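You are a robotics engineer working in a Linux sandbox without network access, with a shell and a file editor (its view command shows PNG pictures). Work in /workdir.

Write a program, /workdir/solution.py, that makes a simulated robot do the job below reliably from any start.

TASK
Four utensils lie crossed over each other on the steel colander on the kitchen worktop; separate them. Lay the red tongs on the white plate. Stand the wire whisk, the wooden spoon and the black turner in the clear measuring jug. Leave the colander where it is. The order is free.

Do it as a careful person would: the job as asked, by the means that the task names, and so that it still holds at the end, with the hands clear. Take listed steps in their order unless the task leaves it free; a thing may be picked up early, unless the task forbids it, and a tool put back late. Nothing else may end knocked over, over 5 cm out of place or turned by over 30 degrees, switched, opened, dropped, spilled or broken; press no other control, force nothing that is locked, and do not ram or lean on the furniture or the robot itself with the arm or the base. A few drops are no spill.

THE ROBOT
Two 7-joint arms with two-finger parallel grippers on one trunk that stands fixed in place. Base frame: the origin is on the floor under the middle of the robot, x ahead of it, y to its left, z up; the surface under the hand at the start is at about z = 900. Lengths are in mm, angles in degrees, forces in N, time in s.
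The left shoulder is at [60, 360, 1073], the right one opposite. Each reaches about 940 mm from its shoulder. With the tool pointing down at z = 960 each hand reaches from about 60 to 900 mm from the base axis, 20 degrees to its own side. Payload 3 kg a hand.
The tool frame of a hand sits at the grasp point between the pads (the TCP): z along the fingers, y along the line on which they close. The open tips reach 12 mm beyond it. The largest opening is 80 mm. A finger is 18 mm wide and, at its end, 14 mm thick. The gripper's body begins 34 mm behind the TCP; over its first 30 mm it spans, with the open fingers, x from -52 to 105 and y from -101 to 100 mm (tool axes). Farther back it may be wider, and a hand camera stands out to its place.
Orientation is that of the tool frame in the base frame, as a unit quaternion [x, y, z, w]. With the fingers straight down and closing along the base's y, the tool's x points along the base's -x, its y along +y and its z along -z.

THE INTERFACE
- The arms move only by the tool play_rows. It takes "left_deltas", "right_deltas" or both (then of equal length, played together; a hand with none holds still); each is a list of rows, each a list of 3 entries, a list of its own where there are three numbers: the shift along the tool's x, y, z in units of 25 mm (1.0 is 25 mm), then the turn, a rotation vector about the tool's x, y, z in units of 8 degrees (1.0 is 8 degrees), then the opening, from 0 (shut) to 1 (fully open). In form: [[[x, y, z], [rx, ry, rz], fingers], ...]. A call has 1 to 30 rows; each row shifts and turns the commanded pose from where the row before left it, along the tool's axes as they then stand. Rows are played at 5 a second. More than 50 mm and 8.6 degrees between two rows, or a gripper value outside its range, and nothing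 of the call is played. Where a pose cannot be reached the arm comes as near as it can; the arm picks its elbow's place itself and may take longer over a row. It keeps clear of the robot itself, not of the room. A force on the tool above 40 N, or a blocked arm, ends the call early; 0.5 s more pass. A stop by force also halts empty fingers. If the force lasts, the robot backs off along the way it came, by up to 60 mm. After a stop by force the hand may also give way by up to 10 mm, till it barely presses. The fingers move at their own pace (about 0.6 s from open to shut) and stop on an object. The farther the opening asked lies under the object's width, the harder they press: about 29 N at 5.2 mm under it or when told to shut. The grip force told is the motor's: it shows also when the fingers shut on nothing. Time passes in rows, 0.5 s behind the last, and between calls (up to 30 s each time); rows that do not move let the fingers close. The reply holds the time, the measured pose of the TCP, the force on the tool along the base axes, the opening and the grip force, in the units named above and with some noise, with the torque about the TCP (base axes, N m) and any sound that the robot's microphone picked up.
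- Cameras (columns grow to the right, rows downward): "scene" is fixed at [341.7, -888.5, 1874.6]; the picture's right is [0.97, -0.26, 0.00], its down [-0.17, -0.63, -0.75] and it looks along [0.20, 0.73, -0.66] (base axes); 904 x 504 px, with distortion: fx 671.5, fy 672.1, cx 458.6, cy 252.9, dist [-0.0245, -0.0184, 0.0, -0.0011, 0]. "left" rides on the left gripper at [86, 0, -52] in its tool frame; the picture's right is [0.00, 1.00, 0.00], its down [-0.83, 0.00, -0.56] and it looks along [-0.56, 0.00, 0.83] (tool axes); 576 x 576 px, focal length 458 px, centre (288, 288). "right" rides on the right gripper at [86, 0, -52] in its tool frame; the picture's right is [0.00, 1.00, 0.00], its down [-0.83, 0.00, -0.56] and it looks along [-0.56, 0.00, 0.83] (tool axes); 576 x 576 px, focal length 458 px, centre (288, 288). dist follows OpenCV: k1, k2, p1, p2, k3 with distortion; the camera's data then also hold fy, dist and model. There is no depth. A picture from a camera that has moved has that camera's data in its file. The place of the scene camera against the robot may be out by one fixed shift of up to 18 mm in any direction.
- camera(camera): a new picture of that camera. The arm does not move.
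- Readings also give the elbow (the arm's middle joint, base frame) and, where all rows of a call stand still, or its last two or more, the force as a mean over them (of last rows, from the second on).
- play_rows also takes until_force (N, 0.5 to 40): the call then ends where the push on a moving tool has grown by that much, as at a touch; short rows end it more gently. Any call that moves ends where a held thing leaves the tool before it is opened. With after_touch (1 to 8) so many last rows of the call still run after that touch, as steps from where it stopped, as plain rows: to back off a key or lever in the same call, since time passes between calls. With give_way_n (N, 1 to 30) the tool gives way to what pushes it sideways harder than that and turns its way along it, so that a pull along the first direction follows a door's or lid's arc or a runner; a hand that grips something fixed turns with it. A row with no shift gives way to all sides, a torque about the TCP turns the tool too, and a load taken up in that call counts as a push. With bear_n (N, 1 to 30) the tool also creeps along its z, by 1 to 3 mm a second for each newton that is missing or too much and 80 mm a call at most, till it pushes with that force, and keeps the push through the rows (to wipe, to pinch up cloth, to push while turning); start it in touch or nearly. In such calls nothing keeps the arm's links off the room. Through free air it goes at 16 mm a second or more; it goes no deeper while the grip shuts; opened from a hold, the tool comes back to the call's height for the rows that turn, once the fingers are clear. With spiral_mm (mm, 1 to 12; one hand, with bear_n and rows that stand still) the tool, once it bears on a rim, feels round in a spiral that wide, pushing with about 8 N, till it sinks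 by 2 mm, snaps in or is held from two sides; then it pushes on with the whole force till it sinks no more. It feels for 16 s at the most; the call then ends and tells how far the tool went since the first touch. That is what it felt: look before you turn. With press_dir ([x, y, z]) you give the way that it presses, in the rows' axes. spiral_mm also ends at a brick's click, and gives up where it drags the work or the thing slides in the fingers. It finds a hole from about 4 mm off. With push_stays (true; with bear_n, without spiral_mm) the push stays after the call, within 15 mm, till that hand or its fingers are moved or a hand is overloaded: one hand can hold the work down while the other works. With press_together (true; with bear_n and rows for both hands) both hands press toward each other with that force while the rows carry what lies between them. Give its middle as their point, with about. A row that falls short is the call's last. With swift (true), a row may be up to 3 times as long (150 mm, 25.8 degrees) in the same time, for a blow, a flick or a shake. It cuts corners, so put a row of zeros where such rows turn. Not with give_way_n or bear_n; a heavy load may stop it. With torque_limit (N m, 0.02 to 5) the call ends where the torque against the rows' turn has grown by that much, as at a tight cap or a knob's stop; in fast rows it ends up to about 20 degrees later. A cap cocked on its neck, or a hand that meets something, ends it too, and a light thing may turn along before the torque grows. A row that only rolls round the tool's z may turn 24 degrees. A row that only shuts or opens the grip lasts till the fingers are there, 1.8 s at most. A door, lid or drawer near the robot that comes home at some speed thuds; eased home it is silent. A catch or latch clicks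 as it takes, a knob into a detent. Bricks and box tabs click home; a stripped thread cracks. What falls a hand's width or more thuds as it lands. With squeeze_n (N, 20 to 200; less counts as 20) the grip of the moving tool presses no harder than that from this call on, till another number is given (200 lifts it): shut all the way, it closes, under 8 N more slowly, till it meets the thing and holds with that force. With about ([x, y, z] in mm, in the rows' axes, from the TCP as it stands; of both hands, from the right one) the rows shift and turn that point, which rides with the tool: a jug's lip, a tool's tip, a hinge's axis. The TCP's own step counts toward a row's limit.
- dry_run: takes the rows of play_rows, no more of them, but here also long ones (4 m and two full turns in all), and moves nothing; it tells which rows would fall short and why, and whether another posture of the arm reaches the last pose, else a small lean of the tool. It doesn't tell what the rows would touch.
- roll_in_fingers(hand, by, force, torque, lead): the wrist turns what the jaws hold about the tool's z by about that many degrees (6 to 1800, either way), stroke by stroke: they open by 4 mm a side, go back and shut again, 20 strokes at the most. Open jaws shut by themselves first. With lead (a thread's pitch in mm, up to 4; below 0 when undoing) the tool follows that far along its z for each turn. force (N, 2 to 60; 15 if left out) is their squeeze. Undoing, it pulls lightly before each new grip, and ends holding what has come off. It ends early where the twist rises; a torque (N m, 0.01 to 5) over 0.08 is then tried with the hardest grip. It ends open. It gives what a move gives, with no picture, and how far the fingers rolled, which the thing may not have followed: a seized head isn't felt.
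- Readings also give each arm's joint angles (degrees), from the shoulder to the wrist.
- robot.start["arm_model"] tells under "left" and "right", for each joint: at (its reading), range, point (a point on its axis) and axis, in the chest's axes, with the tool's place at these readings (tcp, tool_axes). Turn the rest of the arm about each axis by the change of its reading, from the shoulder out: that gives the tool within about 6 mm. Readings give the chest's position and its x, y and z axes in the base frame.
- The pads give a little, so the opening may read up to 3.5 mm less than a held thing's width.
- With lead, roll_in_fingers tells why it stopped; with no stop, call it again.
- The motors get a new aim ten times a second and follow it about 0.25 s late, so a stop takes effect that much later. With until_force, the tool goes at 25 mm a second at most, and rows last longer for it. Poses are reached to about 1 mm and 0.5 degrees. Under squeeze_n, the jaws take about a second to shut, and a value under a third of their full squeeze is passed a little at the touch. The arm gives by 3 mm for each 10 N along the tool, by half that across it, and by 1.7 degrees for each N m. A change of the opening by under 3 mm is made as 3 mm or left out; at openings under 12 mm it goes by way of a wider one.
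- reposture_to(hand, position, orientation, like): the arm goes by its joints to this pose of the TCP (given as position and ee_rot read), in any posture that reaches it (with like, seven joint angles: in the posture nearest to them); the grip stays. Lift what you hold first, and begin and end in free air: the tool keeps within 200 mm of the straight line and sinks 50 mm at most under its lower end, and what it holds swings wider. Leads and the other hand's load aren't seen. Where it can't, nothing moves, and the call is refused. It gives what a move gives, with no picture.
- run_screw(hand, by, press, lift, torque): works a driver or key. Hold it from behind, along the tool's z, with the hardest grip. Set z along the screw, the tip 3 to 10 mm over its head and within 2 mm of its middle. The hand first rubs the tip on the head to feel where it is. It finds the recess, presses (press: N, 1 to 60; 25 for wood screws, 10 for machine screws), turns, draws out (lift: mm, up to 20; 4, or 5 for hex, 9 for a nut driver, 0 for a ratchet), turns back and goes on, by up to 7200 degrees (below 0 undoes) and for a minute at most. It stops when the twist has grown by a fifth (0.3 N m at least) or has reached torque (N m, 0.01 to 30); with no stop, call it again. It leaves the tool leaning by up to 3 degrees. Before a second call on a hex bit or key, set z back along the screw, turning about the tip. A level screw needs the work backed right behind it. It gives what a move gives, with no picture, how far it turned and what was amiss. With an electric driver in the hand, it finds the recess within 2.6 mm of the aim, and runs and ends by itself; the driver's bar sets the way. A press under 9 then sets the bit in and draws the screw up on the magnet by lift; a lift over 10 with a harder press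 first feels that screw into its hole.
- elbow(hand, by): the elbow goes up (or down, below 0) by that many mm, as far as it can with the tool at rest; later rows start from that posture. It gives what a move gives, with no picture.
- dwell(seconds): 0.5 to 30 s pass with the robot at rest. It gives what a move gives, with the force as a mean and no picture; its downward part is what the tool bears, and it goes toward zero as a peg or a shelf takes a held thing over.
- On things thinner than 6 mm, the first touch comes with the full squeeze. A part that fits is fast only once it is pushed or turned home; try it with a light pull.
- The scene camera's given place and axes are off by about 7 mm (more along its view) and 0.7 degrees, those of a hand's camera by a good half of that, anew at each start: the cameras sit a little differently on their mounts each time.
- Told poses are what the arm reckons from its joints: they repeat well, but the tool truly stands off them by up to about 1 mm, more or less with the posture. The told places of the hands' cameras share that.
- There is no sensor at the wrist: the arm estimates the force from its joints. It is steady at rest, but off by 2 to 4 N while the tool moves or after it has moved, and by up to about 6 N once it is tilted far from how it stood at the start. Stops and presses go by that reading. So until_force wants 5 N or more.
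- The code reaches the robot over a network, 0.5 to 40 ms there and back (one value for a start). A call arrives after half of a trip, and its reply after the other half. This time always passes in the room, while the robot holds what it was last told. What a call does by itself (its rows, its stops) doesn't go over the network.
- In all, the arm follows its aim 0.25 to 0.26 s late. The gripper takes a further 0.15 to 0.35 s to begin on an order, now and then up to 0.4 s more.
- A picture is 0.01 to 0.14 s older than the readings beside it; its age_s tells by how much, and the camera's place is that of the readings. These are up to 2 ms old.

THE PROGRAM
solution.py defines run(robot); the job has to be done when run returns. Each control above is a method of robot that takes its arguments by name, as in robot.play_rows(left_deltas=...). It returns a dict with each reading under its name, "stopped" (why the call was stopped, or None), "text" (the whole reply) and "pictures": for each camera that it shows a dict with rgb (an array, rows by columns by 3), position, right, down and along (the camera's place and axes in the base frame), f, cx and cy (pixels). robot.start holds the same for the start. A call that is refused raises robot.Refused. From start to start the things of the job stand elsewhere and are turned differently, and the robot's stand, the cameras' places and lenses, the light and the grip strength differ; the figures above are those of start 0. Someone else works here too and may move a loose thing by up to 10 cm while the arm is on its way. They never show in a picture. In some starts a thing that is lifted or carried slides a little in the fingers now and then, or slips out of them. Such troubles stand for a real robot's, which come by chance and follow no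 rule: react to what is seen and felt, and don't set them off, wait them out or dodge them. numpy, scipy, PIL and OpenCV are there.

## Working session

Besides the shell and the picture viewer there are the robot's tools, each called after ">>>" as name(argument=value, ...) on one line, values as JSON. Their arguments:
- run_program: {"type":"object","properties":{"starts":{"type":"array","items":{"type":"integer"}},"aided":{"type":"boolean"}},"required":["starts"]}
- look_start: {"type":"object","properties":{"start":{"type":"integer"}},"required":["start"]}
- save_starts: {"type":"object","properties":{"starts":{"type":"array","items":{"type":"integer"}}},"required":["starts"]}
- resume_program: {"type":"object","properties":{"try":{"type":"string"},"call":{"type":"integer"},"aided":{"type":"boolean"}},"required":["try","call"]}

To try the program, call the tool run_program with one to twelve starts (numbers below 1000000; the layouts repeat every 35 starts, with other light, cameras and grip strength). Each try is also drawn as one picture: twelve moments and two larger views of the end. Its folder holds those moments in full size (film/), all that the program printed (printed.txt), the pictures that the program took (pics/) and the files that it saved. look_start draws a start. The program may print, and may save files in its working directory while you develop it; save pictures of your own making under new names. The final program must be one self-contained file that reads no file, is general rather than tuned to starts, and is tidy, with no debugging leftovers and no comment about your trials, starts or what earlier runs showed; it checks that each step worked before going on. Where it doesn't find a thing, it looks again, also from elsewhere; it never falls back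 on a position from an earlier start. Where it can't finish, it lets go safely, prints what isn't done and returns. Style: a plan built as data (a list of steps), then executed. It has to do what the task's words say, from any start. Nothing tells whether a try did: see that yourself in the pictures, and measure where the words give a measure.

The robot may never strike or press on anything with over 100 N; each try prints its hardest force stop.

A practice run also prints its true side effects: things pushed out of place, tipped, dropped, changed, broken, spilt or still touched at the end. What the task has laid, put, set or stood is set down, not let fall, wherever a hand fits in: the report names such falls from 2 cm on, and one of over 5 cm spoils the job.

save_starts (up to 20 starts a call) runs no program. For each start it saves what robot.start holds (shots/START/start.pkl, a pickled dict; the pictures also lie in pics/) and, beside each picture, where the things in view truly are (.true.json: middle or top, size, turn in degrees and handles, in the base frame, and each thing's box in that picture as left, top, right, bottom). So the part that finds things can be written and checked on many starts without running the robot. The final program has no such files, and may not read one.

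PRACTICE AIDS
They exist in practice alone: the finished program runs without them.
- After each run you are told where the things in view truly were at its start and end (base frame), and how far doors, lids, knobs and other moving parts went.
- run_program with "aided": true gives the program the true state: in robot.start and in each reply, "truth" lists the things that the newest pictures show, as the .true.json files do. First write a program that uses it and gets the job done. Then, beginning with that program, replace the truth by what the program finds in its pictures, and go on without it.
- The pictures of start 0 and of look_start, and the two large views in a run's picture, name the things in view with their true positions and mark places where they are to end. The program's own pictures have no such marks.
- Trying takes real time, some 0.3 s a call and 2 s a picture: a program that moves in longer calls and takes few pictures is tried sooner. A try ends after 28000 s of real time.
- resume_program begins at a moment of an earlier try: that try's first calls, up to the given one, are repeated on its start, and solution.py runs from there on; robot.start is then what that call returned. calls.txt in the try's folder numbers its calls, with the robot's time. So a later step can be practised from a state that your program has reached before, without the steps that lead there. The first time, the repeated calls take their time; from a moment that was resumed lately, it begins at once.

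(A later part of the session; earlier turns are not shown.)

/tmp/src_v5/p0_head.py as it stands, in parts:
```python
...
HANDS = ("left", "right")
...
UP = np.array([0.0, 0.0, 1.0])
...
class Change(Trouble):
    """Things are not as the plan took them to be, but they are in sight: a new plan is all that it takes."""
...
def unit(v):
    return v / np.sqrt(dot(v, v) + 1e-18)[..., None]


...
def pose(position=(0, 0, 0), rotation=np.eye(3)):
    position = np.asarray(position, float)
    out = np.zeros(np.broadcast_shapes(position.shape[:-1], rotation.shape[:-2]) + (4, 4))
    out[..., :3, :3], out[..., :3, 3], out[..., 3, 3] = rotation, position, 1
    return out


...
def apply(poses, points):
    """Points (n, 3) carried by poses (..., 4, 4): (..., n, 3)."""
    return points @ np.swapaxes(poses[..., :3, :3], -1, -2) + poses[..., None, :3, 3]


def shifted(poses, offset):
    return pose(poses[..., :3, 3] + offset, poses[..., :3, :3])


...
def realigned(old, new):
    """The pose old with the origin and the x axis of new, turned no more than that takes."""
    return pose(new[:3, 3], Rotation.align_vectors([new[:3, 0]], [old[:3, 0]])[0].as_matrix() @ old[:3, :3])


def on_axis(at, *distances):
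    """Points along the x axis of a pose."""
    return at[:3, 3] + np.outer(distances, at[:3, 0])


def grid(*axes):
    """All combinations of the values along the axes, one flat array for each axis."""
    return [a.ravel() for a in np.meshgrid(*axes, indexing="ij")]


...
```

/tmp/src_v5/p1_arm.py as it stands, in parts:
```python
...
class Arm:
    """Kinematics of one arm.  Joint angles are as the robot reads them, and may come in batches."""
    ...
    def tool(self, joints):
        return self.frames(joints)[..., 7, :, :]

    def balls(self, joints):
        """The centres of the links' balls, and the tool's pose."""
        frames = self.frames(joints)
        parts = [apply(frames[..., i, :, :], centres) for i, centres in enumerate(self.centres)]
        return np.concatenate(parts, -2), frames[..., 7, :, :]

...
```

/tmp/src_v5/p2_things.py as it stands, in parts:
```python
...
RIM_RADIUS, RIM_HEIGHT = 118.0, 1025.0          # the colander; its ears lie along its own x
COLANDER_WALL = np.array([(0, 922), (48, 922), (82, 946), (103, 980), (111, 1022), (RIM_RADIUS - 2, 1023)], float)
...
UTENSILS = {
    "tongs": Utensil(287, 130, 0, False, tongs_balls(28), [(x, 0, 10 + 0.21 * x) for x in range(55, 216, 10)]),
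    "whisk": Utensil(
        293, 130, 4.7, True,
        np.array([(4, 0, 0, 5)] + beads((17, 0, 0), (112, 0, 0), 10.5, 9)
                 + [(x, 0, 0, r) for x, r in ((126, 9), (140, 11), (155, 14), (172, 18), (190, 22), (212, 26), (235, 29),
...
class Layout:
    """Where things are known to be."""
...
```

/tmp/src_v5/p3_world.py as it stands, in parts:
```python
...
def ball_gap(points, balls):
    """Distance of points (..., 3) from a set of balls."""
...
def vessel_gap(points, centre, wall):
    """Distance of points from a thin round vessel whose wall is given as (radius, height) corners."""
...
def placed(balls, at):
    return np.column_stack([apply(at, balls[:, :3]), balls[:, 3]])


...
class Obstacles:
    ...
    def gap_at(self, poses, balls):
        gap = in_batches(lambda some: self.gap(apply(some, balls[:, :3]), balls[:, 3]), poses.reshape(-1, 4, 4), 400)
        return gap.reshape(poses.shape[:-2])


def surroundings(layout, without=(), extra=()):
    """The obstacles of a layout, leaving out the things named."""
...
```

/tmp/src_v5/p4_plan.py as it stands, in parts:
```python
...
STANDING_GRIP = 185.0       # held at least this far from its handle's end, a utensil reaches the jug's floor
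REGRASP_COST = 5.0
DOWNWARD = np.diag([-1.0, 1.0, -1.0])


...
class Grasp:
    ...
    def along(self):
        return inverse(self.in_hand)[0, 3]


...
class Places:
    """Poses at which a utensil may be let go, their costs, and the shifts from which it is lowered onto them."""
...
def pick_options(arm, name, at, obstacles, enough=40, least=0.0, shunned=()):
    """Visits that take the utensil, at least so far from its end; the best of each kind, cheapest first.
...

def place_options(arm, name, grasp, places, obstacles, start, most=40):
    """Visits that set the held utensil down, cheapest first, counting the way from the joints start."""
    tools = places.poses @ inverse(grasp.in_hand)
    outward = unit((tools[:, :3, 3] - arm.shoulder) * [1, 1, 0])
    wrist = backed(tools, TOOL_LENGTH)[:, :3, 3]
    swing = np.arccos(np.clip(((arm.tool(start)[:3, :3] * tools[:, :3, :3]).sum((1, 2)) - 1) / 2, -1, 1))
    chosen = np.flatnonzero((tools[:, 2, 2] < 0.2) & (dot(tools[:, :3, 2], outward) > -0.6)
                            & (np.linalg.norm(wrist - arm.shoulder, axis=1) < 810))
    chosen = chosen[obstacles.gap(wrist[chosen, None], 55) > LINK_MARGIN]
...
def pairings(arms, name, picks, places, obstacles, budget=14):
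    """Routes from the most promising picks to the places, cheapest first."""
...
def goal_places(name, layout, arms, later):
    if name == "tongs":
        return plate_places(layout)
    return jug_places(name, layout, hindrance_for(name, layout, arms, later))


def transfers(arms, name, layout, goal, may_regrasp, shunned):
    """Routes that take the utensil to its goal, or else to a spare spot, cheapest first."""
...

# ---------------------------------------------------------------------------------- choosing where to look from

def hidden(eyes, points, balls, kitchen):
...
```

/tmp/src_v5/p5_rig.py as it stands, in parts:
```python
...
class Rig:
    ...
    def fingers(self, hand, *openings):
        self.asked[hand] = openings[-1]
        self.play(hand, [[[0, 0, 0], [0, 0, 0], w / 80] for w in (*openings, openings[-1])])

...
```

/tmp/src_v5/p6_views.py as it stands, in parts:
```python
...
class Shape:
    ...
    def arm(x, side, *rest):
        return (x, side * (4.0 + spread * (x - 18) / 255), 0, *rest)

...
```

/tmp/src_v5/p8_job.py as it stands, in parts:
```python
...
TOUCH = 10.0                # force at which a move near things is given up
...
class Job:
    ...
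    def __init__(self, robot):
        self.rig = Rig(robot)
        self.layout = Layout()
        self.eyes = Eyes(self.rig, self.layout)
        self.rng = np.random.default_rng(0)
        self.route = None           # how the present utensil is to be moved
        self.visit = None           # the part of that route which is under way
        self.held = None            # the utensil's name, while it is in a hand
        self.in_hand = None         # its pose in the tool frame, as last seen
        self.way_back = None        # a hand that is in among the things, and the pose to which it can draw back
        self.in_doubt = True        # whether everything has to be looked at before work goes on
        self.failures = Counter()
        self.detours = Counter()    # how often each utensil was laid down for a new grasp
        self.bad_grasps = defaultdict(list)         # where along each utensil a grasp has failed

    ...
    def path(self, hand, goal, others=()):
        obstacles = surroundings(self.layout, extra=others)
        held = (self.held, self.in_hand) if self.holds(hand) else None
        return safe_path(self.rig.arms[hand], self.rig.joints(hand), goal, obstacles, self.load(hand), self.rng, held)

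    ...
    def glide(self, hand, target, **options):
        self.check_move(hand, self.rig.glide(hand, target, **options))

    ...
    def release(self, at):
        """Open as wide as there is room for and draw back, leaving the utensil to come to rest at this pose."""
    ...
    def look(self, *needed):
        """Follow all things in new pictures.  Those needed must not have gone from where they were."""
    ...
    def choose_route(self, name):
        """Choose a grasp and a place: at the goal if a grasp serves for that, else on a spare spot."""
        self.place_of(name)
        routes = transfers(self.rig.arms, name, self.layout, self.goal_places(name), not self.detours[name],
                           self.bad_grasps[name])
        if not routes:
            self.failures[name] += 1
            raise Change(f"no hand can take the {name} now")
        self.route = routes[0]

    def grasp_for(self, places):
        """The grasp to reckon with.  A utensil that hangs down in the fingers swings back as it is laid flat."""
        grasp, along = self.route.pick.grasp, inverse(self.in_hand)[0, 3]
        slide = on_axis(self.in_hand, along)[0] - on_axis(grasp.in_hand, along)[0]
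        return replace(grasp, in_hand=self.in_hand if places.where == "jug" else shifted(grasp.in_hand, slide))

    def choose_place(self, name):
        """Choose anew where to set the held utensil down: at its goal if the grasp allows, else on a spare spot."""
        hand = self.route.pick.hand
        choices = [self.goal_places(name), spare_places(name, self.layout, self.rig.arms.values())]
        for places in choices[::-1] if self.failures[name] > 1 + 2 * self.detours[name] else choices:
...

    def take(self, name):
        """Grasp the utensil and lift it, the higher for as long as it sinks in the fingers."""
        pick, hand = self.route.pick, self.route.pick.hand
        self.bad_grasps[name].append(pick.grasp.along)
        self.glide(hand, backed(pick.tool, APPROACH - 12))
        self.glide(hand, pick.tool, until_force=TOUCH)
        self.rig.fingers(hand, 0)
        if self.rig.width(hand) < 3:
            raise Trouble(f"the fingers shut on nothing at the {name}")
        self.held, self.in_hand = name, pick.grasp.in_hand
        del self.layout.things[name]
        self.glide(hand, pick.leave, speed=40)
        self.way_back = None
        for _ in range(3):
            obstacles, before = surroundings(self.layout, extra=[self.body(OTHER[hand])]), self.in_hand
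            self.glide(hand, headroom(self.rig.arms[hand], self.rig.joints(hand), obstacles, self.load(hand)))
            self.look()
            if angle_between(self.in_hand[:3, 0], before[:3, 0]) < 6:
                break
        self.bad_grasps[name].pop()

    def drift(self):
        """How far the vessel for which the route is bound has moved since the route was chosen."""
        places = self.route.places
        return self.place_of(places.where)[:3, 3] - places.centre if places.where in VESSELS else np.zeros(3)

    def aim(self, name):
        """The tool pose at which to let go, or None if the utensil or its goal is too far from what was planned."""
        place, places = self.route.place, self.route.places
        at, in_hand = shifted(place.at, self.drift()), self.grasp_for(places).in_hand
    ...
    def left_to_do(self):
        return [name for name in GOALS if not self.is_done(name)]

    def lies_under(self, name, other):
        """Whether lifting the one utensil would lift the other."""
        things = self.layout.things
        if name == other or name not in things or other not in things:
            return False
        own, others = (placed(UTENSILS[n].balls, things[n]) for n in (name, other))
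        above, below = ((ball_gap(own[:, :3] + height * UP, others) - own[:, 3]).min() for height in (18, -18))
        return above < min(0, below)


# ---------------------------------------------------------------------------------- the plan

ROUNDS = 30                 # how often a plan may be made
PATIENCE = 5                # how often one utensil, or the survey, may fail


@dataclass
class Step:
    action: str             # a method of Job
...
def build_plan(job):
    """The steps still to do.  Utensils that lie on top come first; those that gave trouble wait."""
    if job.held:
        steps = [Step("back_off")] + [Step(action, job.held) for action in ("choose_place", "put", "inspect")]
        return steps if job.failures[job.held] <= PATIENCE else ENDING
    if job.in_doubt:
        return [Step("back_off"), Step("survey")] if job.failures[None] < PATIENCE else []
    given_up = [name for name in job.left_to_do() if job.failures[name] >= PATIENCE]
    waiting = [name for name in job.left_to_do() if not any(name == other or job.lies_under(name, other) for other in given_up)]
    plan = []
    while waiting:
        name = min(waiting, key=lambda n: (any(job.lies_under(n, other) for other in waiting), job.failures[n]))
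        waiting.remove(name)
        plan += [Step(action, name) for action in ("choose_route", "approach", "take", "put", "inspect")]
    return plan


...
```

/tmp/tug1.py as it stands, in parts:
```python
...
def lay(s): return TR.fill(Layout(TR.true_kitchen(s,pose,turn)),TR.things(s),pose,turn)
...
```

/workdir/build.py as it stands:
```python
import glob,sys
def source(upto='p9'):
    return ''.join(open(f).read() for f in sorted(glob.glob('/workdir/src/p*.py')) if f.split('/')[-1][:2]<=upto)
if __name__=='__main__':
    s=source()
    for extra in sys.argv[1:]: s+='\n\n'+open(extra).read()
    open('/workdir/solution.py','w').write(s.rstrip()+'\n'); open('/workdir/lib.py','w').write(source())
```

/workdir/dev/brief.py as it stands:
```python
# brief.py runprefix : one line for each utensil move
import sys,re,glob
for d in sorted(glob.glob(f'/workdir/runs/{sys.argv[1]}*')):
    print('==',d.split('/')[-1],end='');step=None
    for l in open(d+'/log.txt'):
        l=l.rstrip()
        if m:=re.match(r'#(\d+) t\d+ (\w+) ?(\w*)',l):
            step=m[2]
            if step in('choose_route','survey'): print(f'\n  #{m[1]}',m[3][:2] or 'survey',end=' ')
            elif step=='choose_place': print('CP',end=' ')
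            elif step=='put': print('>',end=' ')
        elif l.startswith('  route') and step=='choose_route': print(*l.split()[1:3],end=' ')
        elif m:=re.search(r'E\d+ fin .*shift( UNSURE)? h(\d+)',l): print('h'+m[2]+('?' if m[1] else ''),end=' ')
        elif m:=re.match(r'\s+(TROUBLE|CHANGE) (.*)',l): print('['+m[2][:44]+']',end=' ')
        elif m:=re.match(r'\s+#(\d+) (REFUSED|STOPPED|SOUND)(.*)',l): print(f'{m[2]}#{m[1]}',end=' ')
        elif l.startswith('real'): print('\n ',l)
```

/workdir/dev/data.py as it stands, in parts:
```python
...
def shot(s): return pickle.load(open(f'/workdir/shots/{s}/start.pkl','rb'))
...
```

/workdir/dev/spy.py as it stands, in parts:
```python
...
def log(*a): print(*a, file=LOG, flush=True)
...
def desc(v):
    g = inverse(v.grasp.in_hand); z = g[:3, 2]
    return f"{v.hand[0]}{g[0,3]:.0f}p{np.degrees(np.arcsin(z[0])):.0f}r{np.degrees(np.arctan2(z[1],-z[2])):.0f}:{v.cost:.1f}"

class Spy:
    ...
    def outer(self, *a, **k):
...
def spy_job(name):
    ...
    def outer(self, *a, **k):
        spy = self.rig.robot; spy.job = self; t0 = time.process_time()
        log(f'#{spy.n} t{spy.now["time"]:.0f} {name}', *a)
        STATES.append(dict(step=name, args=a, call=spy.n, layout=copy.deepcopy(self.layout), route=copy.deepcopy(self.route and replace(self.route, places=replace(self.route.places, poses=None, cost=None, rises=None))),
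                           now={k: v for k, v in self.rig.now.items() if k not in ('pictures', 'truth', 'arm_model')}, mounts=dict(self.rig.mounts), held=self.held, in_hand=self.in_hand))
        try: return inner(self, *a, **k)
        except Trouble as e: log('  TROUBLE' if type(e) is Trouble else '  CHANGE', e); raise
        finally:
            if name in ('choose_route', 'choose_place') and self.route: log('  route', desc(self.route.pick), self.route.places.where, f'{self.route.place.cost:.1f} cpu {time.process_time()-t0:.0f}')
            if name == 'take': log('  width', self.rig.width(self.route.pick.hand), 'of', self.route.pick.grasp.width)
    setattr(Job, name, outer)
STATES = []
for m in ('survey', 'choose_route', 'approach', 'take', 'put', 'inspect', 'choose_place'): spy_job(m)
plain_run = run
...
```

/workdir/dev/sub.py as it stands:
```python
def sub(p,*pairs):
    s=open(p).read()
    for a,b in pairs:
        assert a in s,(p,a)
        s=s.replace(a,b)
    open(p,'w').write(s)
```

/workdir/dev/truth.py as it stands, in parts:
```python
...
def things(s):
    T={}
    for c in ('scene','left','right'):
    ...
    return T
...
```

```bash
cd /workdir && export OMP_NUM_THREADS=1 OPENBLAS_NUM_THREADS=1 && python3 build.py dev/spy.py && cat > /tmp/tug3.py <<'E'
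import sys,time;sys.path.insert(0,'/workdir/dev');sys.path.insert(0,'/tmp')
from tug1 import *
for s in (29,30):
    L=lay(s);arms={h:Arm(h,shot(s)) for h in HANDS}
    for n in UTENSILS: print(s,n,on_axis(L.things[n],0,UTENSILS[n].length).ravel(),'zaxis',L.things[n][:3,2])
    print(' col',L.things['colander'][:3,3],L.things['colander'][:3,0])
    for a in UTENSILS:
        b=placed(UTENSILS[a].balls,L.things[a]);g=vessel_gap(b[:,:3],L.things['colander'][:2,3],COLANDER_WALL)-b[:,3]
        x=UTENSILS[a].balls[:,0];h=x<UTENSILS[a].balance
        print('  ',a,'rim gaps',g[h].min().round(1),x[h][g[h].argmin()],g[~h].min().round(1),x[~h][g[~h].argmin()],end=' | ')
        for n in UTENSILS:
            if n==a: continue
            g=ball_gap(b[:,:3],placed(UTENSILS[n].balls,L.things[n]))-b[:,3]
            if g.min()<15: print(n,g.min().round(1),'at own',x[g.argmin()],end=' | ')
        print()
    del L.things['tongs']
    for n in ('spoon','turner'):
        V=sorted([v for h in HANDS for v in pick_options(arms[h],n,L.things[n],surroundings(L,(n,)),20)],key=lambda v:v.cost)
        print('  picks',n,*[desc(v) for v in V[:12]])
E
python3 /tmp/tug3.py; python3 /tmp/tug1.py
```

```text
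29 tongs [ 834.1   21.7 1053.4  874.  -262.4 1045.9] zaxis [ 0. -0.  1.]
29 whisk [ 944.9   19.2 1029.5 1039.9 -256.5 1058.7] zaxis [-0.   0.1  1. ]
29 spoon [ 755.8 -205.1 1031.  1052.1 -164.9 1031. ] zaxis [ 0. -0.  1.]
29 turner [ 730.6 -120.3 1033.  1054.2  -73.6 1033. ] zaxis [ 0. -0.  1.]
 col [ 897. -136.    0.] [1.  0.1 0. ]
   tongs rim gaps 16.0 54.30769230769231 6.4 278.0 | spoon -0.4 at own 211.6923076923077 | turner -3.2 at own 125.84615384615385 | 
   whisk rim gaps 0.5 64.5 1.0 212.0 | spoon -15.4 at own 212.0 | turner -5.7 at own 76.375 | 
   spoon rim gaps -0.4 45.61904761904762 0.2 258.0 | tongs -0.4 at own 85.23809523809524 | whisk -15.4 at own 258.0 | 
   turner rim gaps 1.6 57.0 -2.8 270.0 | tongs -3.2 at own 136.85714285714286 | whisk -5.7 at own 252.0 | 
  picks spoon r161p30r0:0.2 r141p30r0:0.3 r131p20r20:0.4 r121p20r20:0.4 r121p30r0:0.5 r151p20r20:0.9 r111p10r20:1.0 r111p10r20:1.0 r181p30r10:1.2 r91p30r0:1.8 r158p40r0:2.0 r178p40r0:2.0
  picks turner r151p30r0:0.2 r141p30r0:0.2 r151p30r-10:0.4 r141p30r-10:0.4 r112p30r0:0.4 r112p30r-10:0.6 r112p20r-10:0.7 r112p20r10:0.7 r141p20r10:0.8 r181p30r10:1.0 r149p40r0:1.1 r141p40r0:1.1
30 tongs [ 812.3   23.  1053.4  847.2 -261.8 1045.9] zaxis [ 0. -0.  1.]
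30 whisk [ 926.2   18.2 1028.6 1006.5 -262.1 1057.6] zaxis [-0.   0.1  1. ]
30 spoon [ 729.6 -203.6 1031.  1026.5 -168.4 1031. ] zaxis [ 0. -0.  1.]
30 turner [ 705.4 -116.6 1033.  1030.3  -79.5 1033. ] zaxis [ 0. -0.  1.]
 col [ 872. -137.    0.] [1.  0.1 0. ]
   tongs rim gaps 16.0 54.30769230769231 6.6 278.0 | spoon -0.1 at own 211.6923076923077 | turner -3.0 at own 125.84615384615385 | 
   whisk rim gaps -0.4 64.5 -0.8 212.0 | spoon -16.5 at own 212.0 | turner -6.9 at own 76.375 | 
   spoon rim gaps -0.4 45.61904761904762 0.2 258.0 | tongs -0.1 at own 85.23809523809524 | whisk -16.5 at own 258.0 | 
   turner rim gaps 1.5 57.0 -2.7 252.0 | tongs -3.0 at own 136.85714285714286 | whisk -6.9 at own 252.0 | 
  picks spoon r161p30r0:0.2 r161p20r20:0.2 r181p30r0:0.2 r141p20r20:0.3 r141p30r0:0.3 r121p20r0:0.3 r121p30r0:0.5 r131p10r20:0.5 r121p10r20:0.6 r131p10r20:0.6 r121p10r20:0.6 r201p30r20:1.1
  picks turner r141p20r0:0.2 r151p30r0:0.2 r141p30r0:0.2 r141p20r-10:0.3 r112p20r0:0.3 r151p20r0:0.3 r181p30r0:0.3 r151p20r-10:0.4 r151p30r-10:0.4 r141p30r-10:0.4 r112p30r0:0.4 r112p20r-10:0.4
29 whisk [[ 944.9   19.2 1029.5]
 [1039.9 -256.5 1058.7]]
  on spoon whisk x 212.0 at 258.0 rim crossings 44 255
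  on turner whisk x 76.375 at 252.0 rim crossings 53 272
   both 0:- 10:- 20:- 30:- 40:- 60:r162p20r40:5.6
   spoon 0:- 10:- 20:- 30:- 40:- 60:r251p-30r20:3.1
   turner 0:- 10:- 20:- 30:- 40:l32p60r10:7.1 60:l25p40r10:4.7
30 whisk [[ 926.2   18.2 1028.6]
 [1006.5 -262.1 1057.6]]
  on spoon whisk x 212.0 at 258.0 rim crossings 44 255
  on turner whisk x 76.375 at 252.0 rim crossings 53 273
   both 0:- 10:l26p50r60:6.5 20:r251p-30r80:6.9 30:r162p20r40:5.7 40:r162p20r40:5.3 60:r230p10r30:2.9
   spoon 0:- 10:- 20:r230p-10r40:5.8 30:r164p-10r40:3.0 40:r241p-20r30:2.7 60:r251p-30r20:2.9
   turner 0:- 10:- 20:- 30:l42p50r10:7.8 40:l44p50r10:4.8 60:l35p40r10:3.6
```

```bash
cd /workdir && ls shots/29 shots/29/pics 2>/dev/null; python3 -c "
from PIL import Image
a=[Image.open(f'shots/{s}/pics/000_scene.png') if __import__('os').path.exists(f'shots/{s}/pics/000_scene.png') else None for s in (29,30)]
print(a)"
```

```text
shots/29:
pics
start.pkl

shots/29/pics:
000_left.json
000_left.png
000_left.true.json
000_right.json
000_right.png
000_right.true.json
000_scene.json
000_scene.png
000_scene.true.json
[<PIL.PngImagePlugin.PngImageFile image mode=RGB size=904x504 at 0x7F676BD396A0>, <PIL.PngImagePlugin.PngImageFile image mode=RGB size=904x504 at 0x7F676BEF1F90>]
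```

```bash
cd /workdir && cat dev/sub.py && cat > /tmp/e1.py <<'E'
import sys;sys.path.insert(0,'/workdir/dev')
from sub import sub
sub('src/p4_plan.py',
("""REGRASP_COST = 5.0
""","""REGRASP_COST = 5.0
BEARING = 7.0               # raised by this much, a utensil bears the one that lies across it
"""),
('''def place_options(arm, name''','''def remoteness(name, tops, layout, arms, shifts):
    """For each shift of a utensil: how far from a shoulder it leaves those parts of the tops that it takes along."""
    points = np.concatenate([placed(UTENSILS[top].balls, layout.things[top])[:, :3] for top in tops])
    gap = ball_gap(points, placed(UTENSILS[name].balls, layout.things[name]))
    moved = points[gap < gap.min() + 30] + shifts[:, None]
    return np.min([np.linalg.norm(moved - arm.shoulder, axis=-1).min(1) for arm in arms.values()], 0)


def rim_places(name, tops, layout, arms):
    """Poses to which a utensil can be slid so that it still bridges the colander and brings the tops nearer."""
    utensil, centre = UTENSILS[name], layout.things["colander"][:3, 3]
    shifts = np.column_stack(grid(np.arange(-70, 71, 5), np.arange(-70, 71, 5), [0]))
    gain = remoteness(name, tops, layout, arms, 0 * shifts) - remoteness(name, tops, layout, arms, shifts)
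    poses = shifted(layout.things[name], shifts)
    stations = np.outer((16, utensil.balance - 25, utensil.balance + 25, utensil.length - 16), (1, 0, 0))
    outside = np.linalg.norm((apply(poses, stations) - centre)[..., :2], axis=-1) > RIM_RADIUS
    good = (outside == (True, False, False, True)).all(1) & (gain > 12)
    obstacles = surroundings(layout, (name, *tops, "colander"))
    for share in (0.5, 1.0):
        good &= obstacles.gap_at(shifted(layout.things[name], share * shifts + BEARING * UP), utensil.balls) > 0
    return Places("colander", centre, poses[good], (np.linalg.norm(shifts, axis=1) / 30 - gain / 8)[good], -shifts[good])


def place_options(arm, name'''),
('''# ---------------------------------------------------------------------------------- choosing where to look from
''','''def slides(arms, name, tops, layout):
    """Routes that slide a utensil over the colander's rim with the tops on it, cheapest first."""
    picks = [v for arm in arms.values() for v in pick_options(arm, name, layout.things[name], surroundings(layout, (name,)))]
    return pairings(arms, name, picks, rim_places(name, tops, layout, arms), surroundings(layout, (name, *tops)))


# ---------------------------------------------------------------------------------- choosing where to look from
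'''))
sub('src/p8_job.py',
('''        self.bad_grasps = defaultdict(list) ''','''        self.stuck = None           # a utensil that no hand could take
        self.slid = Counter()       # how often each utensil was chosen to be slid
        self.bad_grasps = defaultdict(list) '''),
('''            self.failures[name] += 1
            raise Change(f"no hand can take the {name} now")
        self.route = routes[0]
''','''            self.failures[name] += 1
            self.stuck = name
            raise Change(f"no hand can take the {name} now")
        self.route = routes[0]

    def choose_slide(self, name):
        """Choose a grasp and a shift by which this utensil brings what lies on it nearer."""
        self.stuck = None
        self.slid[name] += 1
        routes = self.lying_on(name) and slides(self.rig.arms, name, self.lying_on(name), self.layout)
        if not routes:
            raise Change(f"the {name} cannot bring anything nearer")
        self.route = routes[0]
'''),
('''    def take(self, name):
        """Grasp the utensil and lift it, the higher for as long as it sinks in the fingers."""
        pick, hand = self.route.pick, self.route.pick.hand
        self.bad_grasps[name].append(pick.grasp.along)
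        self.glide(hand, backed''','''    def grip(self, name):
        pick, hand = self.route.pick, self.route.pick.hand
        self.bad_grasps[name].append(pick.grasp.along)
        self.glide(hand, backed'''),
('''        del self.layout.things[name]
        self.glide(hand, pick.leave, speed=40)
''','''        del self.layout.things[name]

    def slide(self, name):
        """Slide the gripped utensil over the rim, raised just enough to bear what lies on it, and let go."""
        pick, shift = self.route.pick, -self.route.place.rise
        for offset in (BEARING * UP, shift + BEARING * UP):
            if self.rig.glide(pick.hand, shifted(pick.tool, offset), speed=20, until_force=TOUCH):
                break
        moved = (self.rig.tool(pick.hand) - pick.tool)[:3, 3] * [1, 1, 0]
        self.rig.glide(pick.hand, shifted(pick.tool, moved), speed=20, until_force=TOUCH)
        self.release(shifted(pick.at, moved))
        self.bad_grasps[name].pop()
        self.look()

    def lift(self, name):
        """Lift the gripped utensil, the higher for as long as it sinks in the fingers."""
        hand = self.route.pick.hand
        self.glide(hand, self.route.pick.leave, speed=40)
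'''),
('''        return above < min(0, below)
''','''        return above < min(0, below)

    def lying_on(self, name):
        return [other for other in self.left_to_do() if self.lies_under(name, other)]

    def bearer_of(self, name):
        """The utensil under this one that is best slid to bring it nearer, if there is any."""
        under = [other for other in self.left_to_do() if self.lies_under(other, name)]
        return min(under, default=None, key=lambda other: (
            self.slid[other], remoteness(other, [name], self.layout, self.rig.arms, np.zeros((1, 3)))[0]))
'''),
('''Utensils that lie on top come first; those that gave trouble wait."""''',
 '''Utensils that lie on top come first, and those that gave trouble wait.

    One that is out of reach is first brought nearer on the utensil under it.
    """'''),
('''        plan += [Step(action, name) for action in ("choose_route", "approach", "take", "put", "inspect")]
''','''        if name == job.stuck and (bearer := job.bearer_of(name)):
            plan += [Step(action, bearer) for action in ("choose_slide", "approach", "grip", "slide")] + [Step("survey")]
        plan += [Step(action, name) for action in ("choose_route", "approach", "grip", "lift", "put", "inspect")]
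'''))
sub('dev/spy.py',
("if name in ('choose_route', 'choose_place') and self.route: log('  route', desc(self.route.pick), self.route.places.where, f'{self.route.place.cost:.1f} cpu {time.process_time()-t0:.0f}')",
 "if name in ('choose_route', 'choose_place', 'choose_slide') and self.route: log('  route', desc(self.route.pick), self.route.places.where, f'{self.route.place.cost:.1f} cpu {time.process_time()-t0:.0f}', self.route.place.rise)"),
("if name == 'take'","if name == 'lift'"),
("'approach', 'take', 'put'","'choose_slide', 'approach', 'grip', 'slide', 'lift', 'put'"))
sub('dev/brief.py',("step in('choose_route','survey')","step in('choose_route','survey','choose_slide')"),("step=='choose_route'","step in('choose_route','choose_slide')"))
E
python3 /tmp/e1.py && python3 build.py dev/spy.py && export OMP_NUM_THREADS=1 OPENBLAS_NUM_THREADS=1 && cat > /tmp/tug4.py <<'E'
import sys,time;sys.path.insert(0,'/workdir/dev');sys.path.insert(0,'/tmp')
from tug1 import *
for s in (29,30):
    L=lay(s);arms={h:Arm(h,shot(s)) for h in HANDS}
    del L.things['tongs']
    for n in ('spoon','turner'):
        P=rim_places(n,['whisk'],L,arms);o=np.argsort(P.cost)[:6]
        print(s,n,remoteness(n,['whisk'],L,arms,np.zeros((1,3))),len(P.cost),[(tuple(-P.rises[i][:2]),round(P.cost[i],1)) for i in o])
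        R=slides(arms,n,['whisk'],L)
        print('   ',[(desc(r.pick),tuple(-r.place.rise[:2]),round(r.cost,1)) for r in R[:4]])
        if not R: continue
        v=-R[0].place.rise;W=L.things['whisk']
        for mode in ('pivot','trans'):
            M=Layout(L.kitchen,dict(L.things));M.things[n]=shifted(L.things[n],v)
            a,b=on_axis(W,212,76)+[v*(n=='spoon' or mode=='trans'),v*(n=='turner' or mode=='trans')];x=unit(a-b);M.things['whisk']=realigned(W,pose(a-212*x,np.column_stack([x,x,x])))
            T=transfers(arms,'whisk',M,goal_places('whisk',M,arms,['spoon','turner']),True,())
            print('    ',mode,[(desc(r.pick),r.places.where,round(r.cost,1)) for r in T[:3]])
E
python3 /tmp/tug4.py 2>&1 | sed 's/np.int64//g; s/np.float64//g'
```

```text
def sub(p,*pairs):
    s=open(p).read()
    for a,b in pairs:
        assert a in s,(p,a)
        s=s.replace(a,b)
    open(p,'w').write(s)
29 spoon [964.3] 97 [(((-50), (-55)), (-5.1)), (((-50), (-50)), (-5.1)), (((-45), (-50)), (-4.6)), (((-45), (-55)), (-4.6)), (((-45), (-45)), (-4.6)), (((-45), (-40)), (-4.6))]
    [('r161p30r0:0.2', ((-30), (-15)), (-1.9)), ('r161p30r0:0.2', ((-30), (-20)), (-1.7))]
     pivot []
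     trans [('r151p10r50:8.1', 'spare spot', (14.5)), ('r151p10r50:8.1', 'spare spot', (14.5)), ('r151p10r50:8.1', 'spare spot', (15.1))]
29 turner [960.9] 121 [(((-55), (30)), (-3.8)), (((-55), (25)), (-3.7)), (((-50), (15)), (-3.6)), (((-50), (35)), (-3.5)), (((-50), (30)), (-3.4)), (((-45), (10)), (-3.4))]
    [('r151p30r0:0.2', ((-35), (-5)), (-2.9)), ('r151p30r0:0.2', ((-30), (-20)), (-2.9))]
     pivot []
     trans []
30 spoon [937.5] 94 [(((-45), (-55)), (-4.7)), (((-45), (-40)), (-4.7)), (((-40), (-55)), (-4.2)), (((-40), (-50)), (-4.2)), (((-40), (-45)), (-4.2)), (((-40), (-40)), (-4.2))]
    [('r161p30r0:0.2', ((-30), (-15)), (-1.9)), ('r161p30r0:0.2', ((-30), (-20)), (-1.7))]
     pivot [('r153p-10r40:1.7', 'spare spot', (8.8)), ('r153p-10r40:1.7', 'spare spot', (8.9))]
     trans [('r251p-30r80:4.8', 'jug', (7.2)), ('r251p-30r80:4.8', 'jug', (7.2)), ('r251p-30r80:5.3', 'jug', (7.6))]
30 turner [937.5] 102 [(((-55), (25)), (-3.7)), (((-50), (20)), (-3.5)), (((-55), (30)), (-3.5)), (((-45), (15)), (-3.3)), (((-50), (25)), (-3.3)), (((-40), (5)), (-3.3))]
    [('r141p20r0:0.2', ((-35), (-5)), (-2.8)), ('r141p20r0:0.2', ((-30), (-15)), (-2.7))]
     pivot []
     trans [('r215p0r40:3.8', 'jug', (5.8)), ('r215p0r40:3.8', 'jug', (5.8)), ('r215p0r40:3.8', 'jug', (8.9))]
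```

```bash
cd /workdir && cat > /tmp/e1.py <<'E'
import sys;sys.path.insert(0,'/workdir/dev')
from sub import sub
sub('src/p4_plan.py',
('''    return Places("colander", centre, poses[good], (np.linalg.norm(shifts, axis=1) / 30 - gain / 8)[good], -shifts[good])
''','''    cost = np.linalg.norm(shifts, axis=1) / 15 + (gain[good].max(initial=0) - gain) / 4
    return Places("colander", centre, poses[good], cost[good], -shifts[good])
'''))
E
python3 /tmp/e1.py && python3 build.py dev/spy.py && export OMP_NUM_THREADS=1 OPENBLAS_NUM_THREADS=1 && python3 /tmp/tug4.py 2>&1 | sed 's/np.int64//g; s/np.float64//g'
```

```text
29 spoon [964.3] 97 [(((-50), (-55)), (5.0)), (((-50), (-50)), (5.0)), (((-45), (-50)), (6.0)), (((-45), (-55)), (6.0)), (((-45), (-45)), (6.0)), (((-45), (-40)), (6.0))]
    [('r161p30r0:0.2', ((-30), (-15)), (10.4)), ('r161p30r0:0.2', ((-30), (-20)), (10.5)), ('r141p30r0:0.3', ((-30), (-15)), (10.8)), ('r181p30r10:1.2', ((-35), (-25)), (11.0))]
     pivot []
     trans [('r151p10r50:8.1', 'spare spot', (14.5)), ('r151p10r50:8.1', 'spare spot', (14.5)), ('r151p10r50:8.1', 'spare spot', (15.1))]
29 turner [960.9] 121 [(((-55), (30)), (4.2)), (((-55), (25)), (4.5)), (((-50), (15)), (4.7)), (((-50), (35)), (4.8)), (((-50), (30)), (5.0)), (((-45), (10)), (5.1))]
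    [('r151p30r0:0.2', ((-35), (-5)), (5.8)), ('r151p30r0:0.2', ((-30), (-20)), (5.8)), ('r141p30r0:0.2', ((-30), (-20)), (5.8)), ('r141p30r0:0.2', ((-35), (-5)), (5.9))]
     pivot []
     trans []
30 spoon [937.5] 94 [(((-45), (-55)), (4.7)), (((-45), (-40)), (4.8)), (((-40), (-55)), (5.8)), (((-40), (-50)), (5.8)), (((-40), (-45)), (5.8)), (((-40), (-40)), (5.8))]
    [('r181p30r0:0.2', ((-35), (-25)), (8.7)), ('r181p30r0:0.2', ((-30), (-20)), (9.3)), ('r161p30r0:0.2', ((-30), (-15)), (9.3)), ('r161p30r0:0.2', ((-30), (-20)), (9.4))]
     pivot [('r152p-10r40:1.0', 'spare spot', (8.1)), ('r152p-10r40:1.0', 'spare spot', (8.2)), ('r152p0r40:1.8', 'spare spot', (8.2))]
     trans [('r251p-20r60:3.6', 'jug', (5.7)), ('r251p-20r60:3.6', 'jug', (5.8)), ('r251p-20r60:3.6', 'jug', (5.9))]
30 turner [937.5] 102 [(((-55), (25)), (4.0)), (((-50), (20)), (4.5)), (((-55), (30)), (4.5)), (((-45), (15)), (4.9)), (((-50), (25)), (4.9)), (((-40), (5)), (4.9))]
    [('r181p30r0:0.3', ((-40), (5)), (5.3)), ('r151p30r0:0.2', ((-35), (-5)), (5.4)), ('r151p20r0:0.3', ((-35), (-5)), (5.5)), ('r181p30r0:0.3', ((-35), (-5)), (5.5))]
     pivot []
     trans [('r230p0r40:4.3', 'jug', (6.4)), ('r230p0r40:4.3', 'jug', (6.5)), ('r230p0r40:4.3', 'jug', (9.1))]
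```

```bash
cd /workdir && cat > /tmp/tug5.py <<'E'
import sys,time;sys.path.insert(0,'/workdir/dev');sys.path.insert(0,'/tmp')
from tug1 import *
for s in (29,30):
    L=lay(s);arms={h:Arm(h,shot(s)) for h in HANDS}
    del L.things['tongs'];best={}
    for n in ('spoon','turner'):
        P=rim_places(n,['whisk'],L,arms)
        picks=[v for arm in arms.values() for v in pick_options(arm,n,L.things[n],surroundings(L,(n,)),200)]
        t=time.time();R=pairings(arms,n,picks,P,surroundings(L,(n,'whisk')),200)
        print(s,n,len(picks),time.time()-t,[(desc(r.pick),tuple(-r.place.rise[:2]),round(r.cost,1)) for r in R[:4]])
    for vs,vt in (((-50,-50,0),(0,0,0)),((-35,-25,0),(0,0,0)),((0,0,0),(-55,25,0)),((0,0,0),(-40,5,0)),((-50,-50,0),(-55,25,0)),((-35,-25,0),(-40,5,0))):
        W=L.things['whisk'];M=Layout(L.kitchen,dict(L.things));M.things['spoon']=shifted(L.things['spoon'],vs);M.things['turner']=shifted(L.things['turner'],vt)
        a,b=on_axis(W,212,76)+[vs,vt];x=unit(a-b);M.things['whisk']=realigned(W,pose(a-212*x,np.column_stack([x,x,x])))
        V=sorted([v for h in HANDS for v in pick_options(arms[h],'whisk',M.things['whisk'],surroundings(M,('whisk',)),10)],key=lambda v:v.cost)
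        T=transfers(arms,'whisk',M,goal_places('whisk',M,arms,['spoon','turner']),True,())
        print('    ',vs,vt,[desc(v) for v in V[:3]],[(desc(r.pick),r.places.where,round(r.cost,1)) for r in T[:1]])
E
export OMP_NUM_THREADS=1 OPENBLAS_NUM_THREADS=1 && python3 /tmp/tug5.py 2>&1 | sed 's/np.int64//g; s/np.float64//g'
```

```text
29 spoon 57 7.132570028305054 [('r22p-10r60:4.2', ((-50), (-55)), (9.7)), ('r22p-10r60:4.2', ((-50), (-50)), (9.7)), ('r20p10r60:4.2', ((-50), (-55)), (9.8)), ('r20p10r60:4.2', ((-50), (-50)), (9.8))]
29 turner 185 3.9029037952423096 [('r151p30r0:0.2', ((-35), (-5)), (5.8)), ('r151p30r0:0.2', ((-30), (-20)), (5.8)), ('r141p30r0:0.2', ((-30), (-20)), (5.8)), ('r141p30r0:0.2', ((-35), (-5)), (5.9))]
     (-50, -50, 0) (0, 0, 0) ['r152p-10r50:2.1', 'r140p-10r50:2.3', 'r251p-20r50:3.1'] [('r251p-30r50:3.2', 'jug', (5.2))]
     (-35, -25, 0) (0, 0, 0) ['r252p-40r80:5.6', 'r252p-40r80:6.4', 'r251p-30r80:6.7'] [('r252p-40r80:5.6', 'jug', (7.8))]
     (0, 0, 0) (-55, 25, 0) [] []
     (0, 0, 0) (-40, 5, 0) [] []
     (-50, -50, 0) (-55, 25, 0) ['r140p0r40:0.7', 'r108p0r40:0.8', 'r108p-10r40:0.9'] [('r240p-10r50:2.9', 'jug', (5.1))]
     (-35, -25, 0) (-40, 5, 0) ['r139p10r50:3.7', 'r139p10r50:3.7', 'r140p0r50:4.0'] [('r251p-20r70:4.7', 'jug', (7.0))]
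30 spoon 48 2.5940256118774414 [('r181p30r0:0.2', ((-35), (-25)), (8.7)), ('r181p30r0:0.2', ((-30), (-20)), (9.3)), ('r161p30r0:0.2', ((-30), (-15)), (9.3)), ('r161p30r0:0.2', ((-30), (-20)), (9.4))]
30 turner 327 3.568291664123535 [('r181p30r0:0.3', ((-40), (5)), (5.3)), ('r151p30r0:0.2', ((-35), (-5)), (5.4)), ('r151p20r0:0.3', ((-35), (-5)), (5.5)), ('r181p30r0:0.3', ((-35), (-5)), (5.5))]
     (-50, -50, 0) (0, 0, 0) ['r152p-10r40:0.6', 'r140p-10r40:0.6', 'r152p0r40:0.7'] [('r250p0r30:3.0', 'jug', (5.1))]
     (-35, -25, 0) (0, 0, 0) ['r152p-10r40:1.0', 'r140p-10r40:1.2', 'r141p-20r40:1.5'] [('r152p-10r40:1.0', 'spare spot', (8.1))]
     (0, 0, 0) (-55, 25, 0) ['r139p20r40:4.0', 'r137p30r40:5.1', 'l22p50r0:7.4'] [('r139p20r40:4.0', 'spare spot', (10.7))]
     (0, 0, 0) (-40, 5, 0) ['l41p60r10:7.7', 'l41p60r10:7.7', 'l33p40r20:7.7'] []
     (-50, -50, 0) (-55, 25, 0) ['r140p0r40:0.5', 'r140p10r40:0.5', 'r108p0r40:0.5'] [('r240p-10r40:2.5', 'jug', (4.6))]
     (-35, -25, 0) (-40, 5, 0) ['r140p0r40:0.5', 'r140p10r40:0.6', 'r152p10r40:0.6'] [('r251p-30r70:4.0', 'jug', (6.1))]
```

>>> run_program(starts=[29,30,19,20], aided=true)

```text
start 29: the program ran to its end; ended at 653 s after 345 calls; force stops 0; side effects: none; picture: runs/014_start29/film.png
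truly, at the start (base frame, mm): tongs middle [871.0, -135.0, 1048.0], turned -82.0 degrees; dinner plate middle [597.0, 173.0, 912.0], turned 71.0 degrees; whisk middle [984.0, -120.0, 1044.0], turned -71.0 degrees; measuring jug middle [597.0, -62.0, 972.0], turned 2.0 degrees; wooden spoon middle [904.0, -185.0, 1032.0], turned 8.0 degrees; turner middle [892.0, -97.0, 1032.0], turned 8.0 degrees; colander middle [897.0, -136.0, 962.0], turned 8.0 degrees; microwave timer dial middle [744.0, -188.0, 1500.0], turned to 0.0 degrees (shut 0.0, open 300.0); hood fan slider middle [775.0, -630.0, 1390.0], slid to 0.0 (shut 0.0, open 60.0); microwave power dial middle [744.0, -188.0, 1590.0], turned to 180.0 degrees (shut 0.0, open 180.0); microwave door middle [772.0, 36.0, 1542.0], turned to 0.0 degrees (shut 0.0, open 100.0)
truly, at the end (base frame, mm): tongs middle [610.0, 184.0, 936.0], turned -20.0 degrees; dinner plate middle [597.0, 173.0, 912.0], turned 71.0 degrees; whisk middle [588.0, -98.0, 1027.0], turned -67.0 degrees; measuring jug middle [597.0, -63.0, 972.0], turned 2.0 degrees; wooden spoon middle [584.0, -23.0, 1030.0], turned 101.0 degrees; turner middle [548.0, -21.0, 1045.0], turned 103.0 degrees; colander middle [897.0, -136.0, 962.0], turned 8.0 degrees; microwave timer dial middle [744.0, -188.0, 1500.0], turned to 0.0 degrees (shut 0.0, open 300.0); microwave door middle [772.0, 36.0, 1542.0], turned to 0.0 degrees (shut 0.0, open 100.0); microwave power dial middle [744.0, -188.0, 1590.0], turned to 180.0 degrees (shut 0.0, open 180.0)
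truly, parts that move: microwave timer dial turns from 0 (shut) to 300 (open) degrees: 0 at the start, 0 to 0 on the way, 0 at the end; hood fan slider slides from 0 (shut) to 60 (open) mm: 0 at the start, 0 to 0 on the way, 0 at the end; microwave power dial turns from 0 (shut) to 180 (open) degrees: 180 at the start, 180 to 180 on the way, 180 at the end; microwave door turns from 0 (shut) to 100 (open) degrees: 0 at the start, 0 to 0 on the way, 0 at the end; top kitchen drawer slides from 0 (shut) to 410 (open) mm: 0 at the start, 0 to 0 on the way, 0 at the end; middle kitchen drawer slides from 0 (shut) to 410 (open) mm: 0 at the start, 0 to 0 on the way, 0 at the end; microwave turntable turns from 0 (shut) to 90 (open) degrees: 0 at the start, 0 to 0 on the way, 0 at the end; front left hob knob turns from 0 (shut) to 240 (open) degrees: 0 at the start, 0 to 0 on the way, 0 at the end
Planning anew: no hand can take the whisk now.
Planning anew: the spoon was laid down for a new grasp.
Planning anew: the turner was laid down for a new grasp.
All four utensils are in place.

start 30: the program ran to its end; ended at 696 s after 338 calls; force stops 0; side effects: none; picture: runs/014_start30/film.png
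truly, at the start (base frame, mm): tongs middle [846.0, -135.0, 1048.0], turned -83.0 degrees; dinner plate middle [680.0, 145.0, 912.0], turned -90.0 degrees; whisk middle [959.0, -123.0, 1043.0], turned -74.0 degrees; measuring jug middle [624.0, -265.0, 972.0], turned -90.0 degrees; wooden spoon middle [878.0, -186.0, 1032.0], turned 7.0 degrees; turner middle [868.0, -98.0, 1032.0], turned 6.0 degrees; colander middle [872.0, -137.0, 962.0], turned 7.0 degrees; hood light switch middle [825.0, -380.0, 1395.0], turned to 7.0 degrees (shut -7.0, open 7.0)
truly, at the end (base frame, mm): tongs middle [685.0, 133.0, 939.0], turned -60.0 degrees; dinner plate middle [680.0, 145.0, 912.0], turned -90.0 degrees; whisk middle [982.0, -19.0, 993.0], turned -78.0 degrees; measuring jug middle [623.0, -265.0, 972.0], turned -90.0 degrees; wooden spoon middle [644.0, -282.0, 1030.0], turned -64.0 degrees; turner middle [602.0, -305.0, 1044.0], turned -88.0 degrees; colander middle [872.0, -137.0, 962.0], turned 7.0 degrees; hood light switch middle [825.0, -380.0, 1395.0], turned to 7.0 degrees (shut -7.0, open 7.0); front left hob knob middle [523.0, -385.0, 815.0], turned to 0.0 degrees (shut 0.0, open 240.0); back left hob knob middle [523.0, -440.0, 815.0], turned to 0.0 degrees (shut 0.0, open 240.0)
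truly, parts that move: hood light switch turns from -7 (shut) to 7 (open) degrees: 7 at the start, 7 to 7 on the way, 7 at the end; front left hob knob turns from 0 (shut) to 240 (open) degrees: 0 at the start, 0 to 0 on the way, 0 at the end; back left hob knob turns from 0 (shut) to 240 (open) degrees: 0 at the start, 0 to 0 on the way, 0 at the end; oven function knob turns from 0 (shut) to 120 (open) degrees: 0 at the start, 0 to 0 on the way, 0 at the end; top kitchen drawer slides from 0 (shut) to 410 (open) mm: 0 at the start, 0 to 0 on the way, 0 at the end; middle kitchen drawer slides from 0 (shut) to 410 (open) mm: 0 at the start, 0 to 0 on the way, 0 at the end; microwave door turns from 0 (shut) to 100 (open) degrees: 0 at the start, 0 to 0 on the way, 0 at the end; microwave turntable turns from 0 (shut) to 90 (open) degrees: 0 at the start, 0 to 0 on the way, 0 at the end
Trouble in grip: the fingers shut on nothing at the whisk.
Planning anew: no hand can take the whisk now.
Planning anew: no hand can take the whisk now.
Planning anew: the spoon was laid down for a new grasp.
Trouble in lift: the spoon slipped out of the fingers.
Planning anew: no hand can take the whisk now.
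Planning anew: no hand can take the whisk now.
Not done: whisk to the jug

start 19: the program ran to its end; ended at 433 s after 233 calls; force stops 0; side effects: none; picture: runs/014_start19/film.png
truly, at the start (base frame, mm): tongs middle [785.0, -135.0, 1048.0], turned -90.0 degrees; dinner plate middle [930.0, 124.0, 912.0], turned -179.0 degrees; whisk middle [899.0, -137.0, 1044.0], turned -79.0 degrees; measuring jug middle [674.0, -315.0, 972.0], turned -90.0 degrees; wooden spoon middle [810.0, -190.0, 1032.0], turned 0.0 degrees; turner middle [811.0, -101.0, 1032.0], turned 0.0 degrees; colander middle [810.0, -140.0, 962.0], turned 0.0 degrees; hood light switch middle [875.0, -430.0, 1395.0], turned to 7.0 degrees (shut -7.0, open 7.0)
truly, at the end (base frame, mm): tongs middle [961.0, 108.0, 933.0], turned -39.0 degrees; dinner plate middle [930.0, 124.0, 912.0], turned -179.0 degrees; whisk middle [673.0, -330.0, 1029.0], turned -67.0 degrees; measuring jug middle [674.0, -315.0, 972.0], turned -90.0 degrees; wooden spoon middle [651.0, -339.0, 1034.0], turned -86.0 degrees; turner middle [722.0, -329.0, 1050.0], turned -60.0 degrees; colander middle [810.0, -140.0, 962.0], turned 1.0 degrees; hood light switch middle [875.0, -430.0, 1395.0], turned to 7.0 degrees (shut -7.0, open 7.0); back left hob knob middle [573.0, -490.0, 815.0], turned to 0.0 degrees (shut 0.0, open 240.0); front left hob knob middle [573.0, -435.0, 815.0], turned to 0.0 degrees (shut 0.0, open 240.0); oven function knob middle [572.0, -558.0, 818.0], turned to 0.0 degrees (shut 0.0, open 120.0)
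truly, parts that move: hood light switch turns from -7 (shut) to 7 (open) degrees: 7 at the start, 7 to 7 on the way, 7 at the end; front left hob knob turns from 0 (shut) to 240 (open) degrees: 0 at the start, 0 to 0 on the way, 0 at the end; back left hob knob turns from 0 (shut) to 240 (open) degrees: 0 at the start, 0 to 0 on the way, 0 at the end; oven function knob turns from 0 (shut) to 120 (open) degrees: 0 at the start, 0 to 0 on the way, 0 at the end; top kitchen drawer slides from 0 (shut) to 410 (open) mm: 0 at the start, 0 to 0 on the way, 0 at the end; oven temperature knob turns from 0 (shut) to 250 (open) degrees: 0 at the start, 0 to 0 on the way, 0 at the end
All four utensils are in place.

start 20: the program ran to its end; ended at 437 s after 217 calls; force stops 0; side effects: none; picture: runs/014_start20/film.png
truly, at the start (base frame, mm): tongs middle [735.0, -135.0, 1048.0], turned -90.0 degrees; dinner plate middle [739.0, 112.0, 912.0], turned -88.0 degrees; whisk middle [861.0, -128.0, 1047.0], turned -70.0 degrees; measuring jug middle [807.0, -323.0, 972.0], turned 3.0 degrees; wooden spoon middle [760.0, -190.0, 1032.0], turned 0.0 degrees; turner middle [761.0, -101.0, 1032.0], turned 0.0 degrees; colander middle [760.0, -140.0, 962.0], turned 0.0 degrees; microwave timer dial middle [794.0, -239.0, 1500.0], turned to 0.0 degrees (shut 0.0, open 300.0); microwave power dial middle [794.0, -239.0, 1590.0], turned to 180.0 degrees (shut 0.0, open 180.0); microwave door middle [822.0, -14.0, 1542.0], turned to 0.0 degrees (shut 0.0, open 100.0)
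truly, at the end (base frame, mm): dinner plate middle [739.0, 112.0, 912.0], turned -88.0 degrees; whisk middle [789.0, -356.0, 1029.0], turned -96.0 degrees; measuring jug middle [807.0, -323.0, 972.0], turned 3.0 degrees; wooden spoon middle [828.0, -302.0, 1032.0], turned 5.0 degrees; turner middle [784.0, -269.0, 1039.0], turned 86.0 degrees; colander middle [760.0, -140.0, 962.0], turned 0.0 degrees; microwave door middle [822.0, -14.0, 1542.0], turned to 0.0 degrees (shut 0.0, open 100.0); microwave timer dial middle [794.0, -239.0, 1500.0], turned to 0.0 degrees (shut 0.0, open 300.0); microwave power dial middle [794.0, -239.0, 1590.0], turned to 180.0 degrees (shut 0.0, open 180.0); front left hob knob middle [523.0, -435.0, 815.0], turned to 0.0 degrees (shut 0.0, open 240.0); back left hob knob middle [523.0, -490.0, 815.0], turned to 0.0 degrees (shut 0.0, open 240.0); oven function knob middle [522.0, -558.0, 818.0], turned to 0.0 degrees (shut 0.0, open 120.0)
truly, parts that move: microwave timer dial turns from 0 (shut) to 300 (open) degrees: 0 at the start, 0 to 0 on the way, 0 at the end; microwave power dial turns from 0 (shut) to 180 (open) degrees: 180 at the start, 180 to 180 on the way, 180 at the end; microwave door turns from 0 (shut) to 100 (open) degrees: 0 at the start, 0 to 0 on the way, 0 at the end; front left hob knob turns from 0 (shut) to 240 (open) degrees: 0 at the start, 0 to 0 on the way, 0 at the end; back left hob knob turns from 0 (shut) to 240 (open) degrees: 0 at the start, 0 to 0 on the way, 0 at the end; oven function knob turns from 0 (shut) to 120 (open) degrees: 0 at the start, 0 to 0 on the way, 0 at the end; top kitchen drawer slides from 0 (shut) to 410 (open) mm: 0 at the start, 0 to 0 on the way, 0 at the end; fridge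 door turns from 0 (shut) to 82 (open) degrees: 0 at the start, 0 to 0 on the way, 0 at the end
All four utensils are in place.
```

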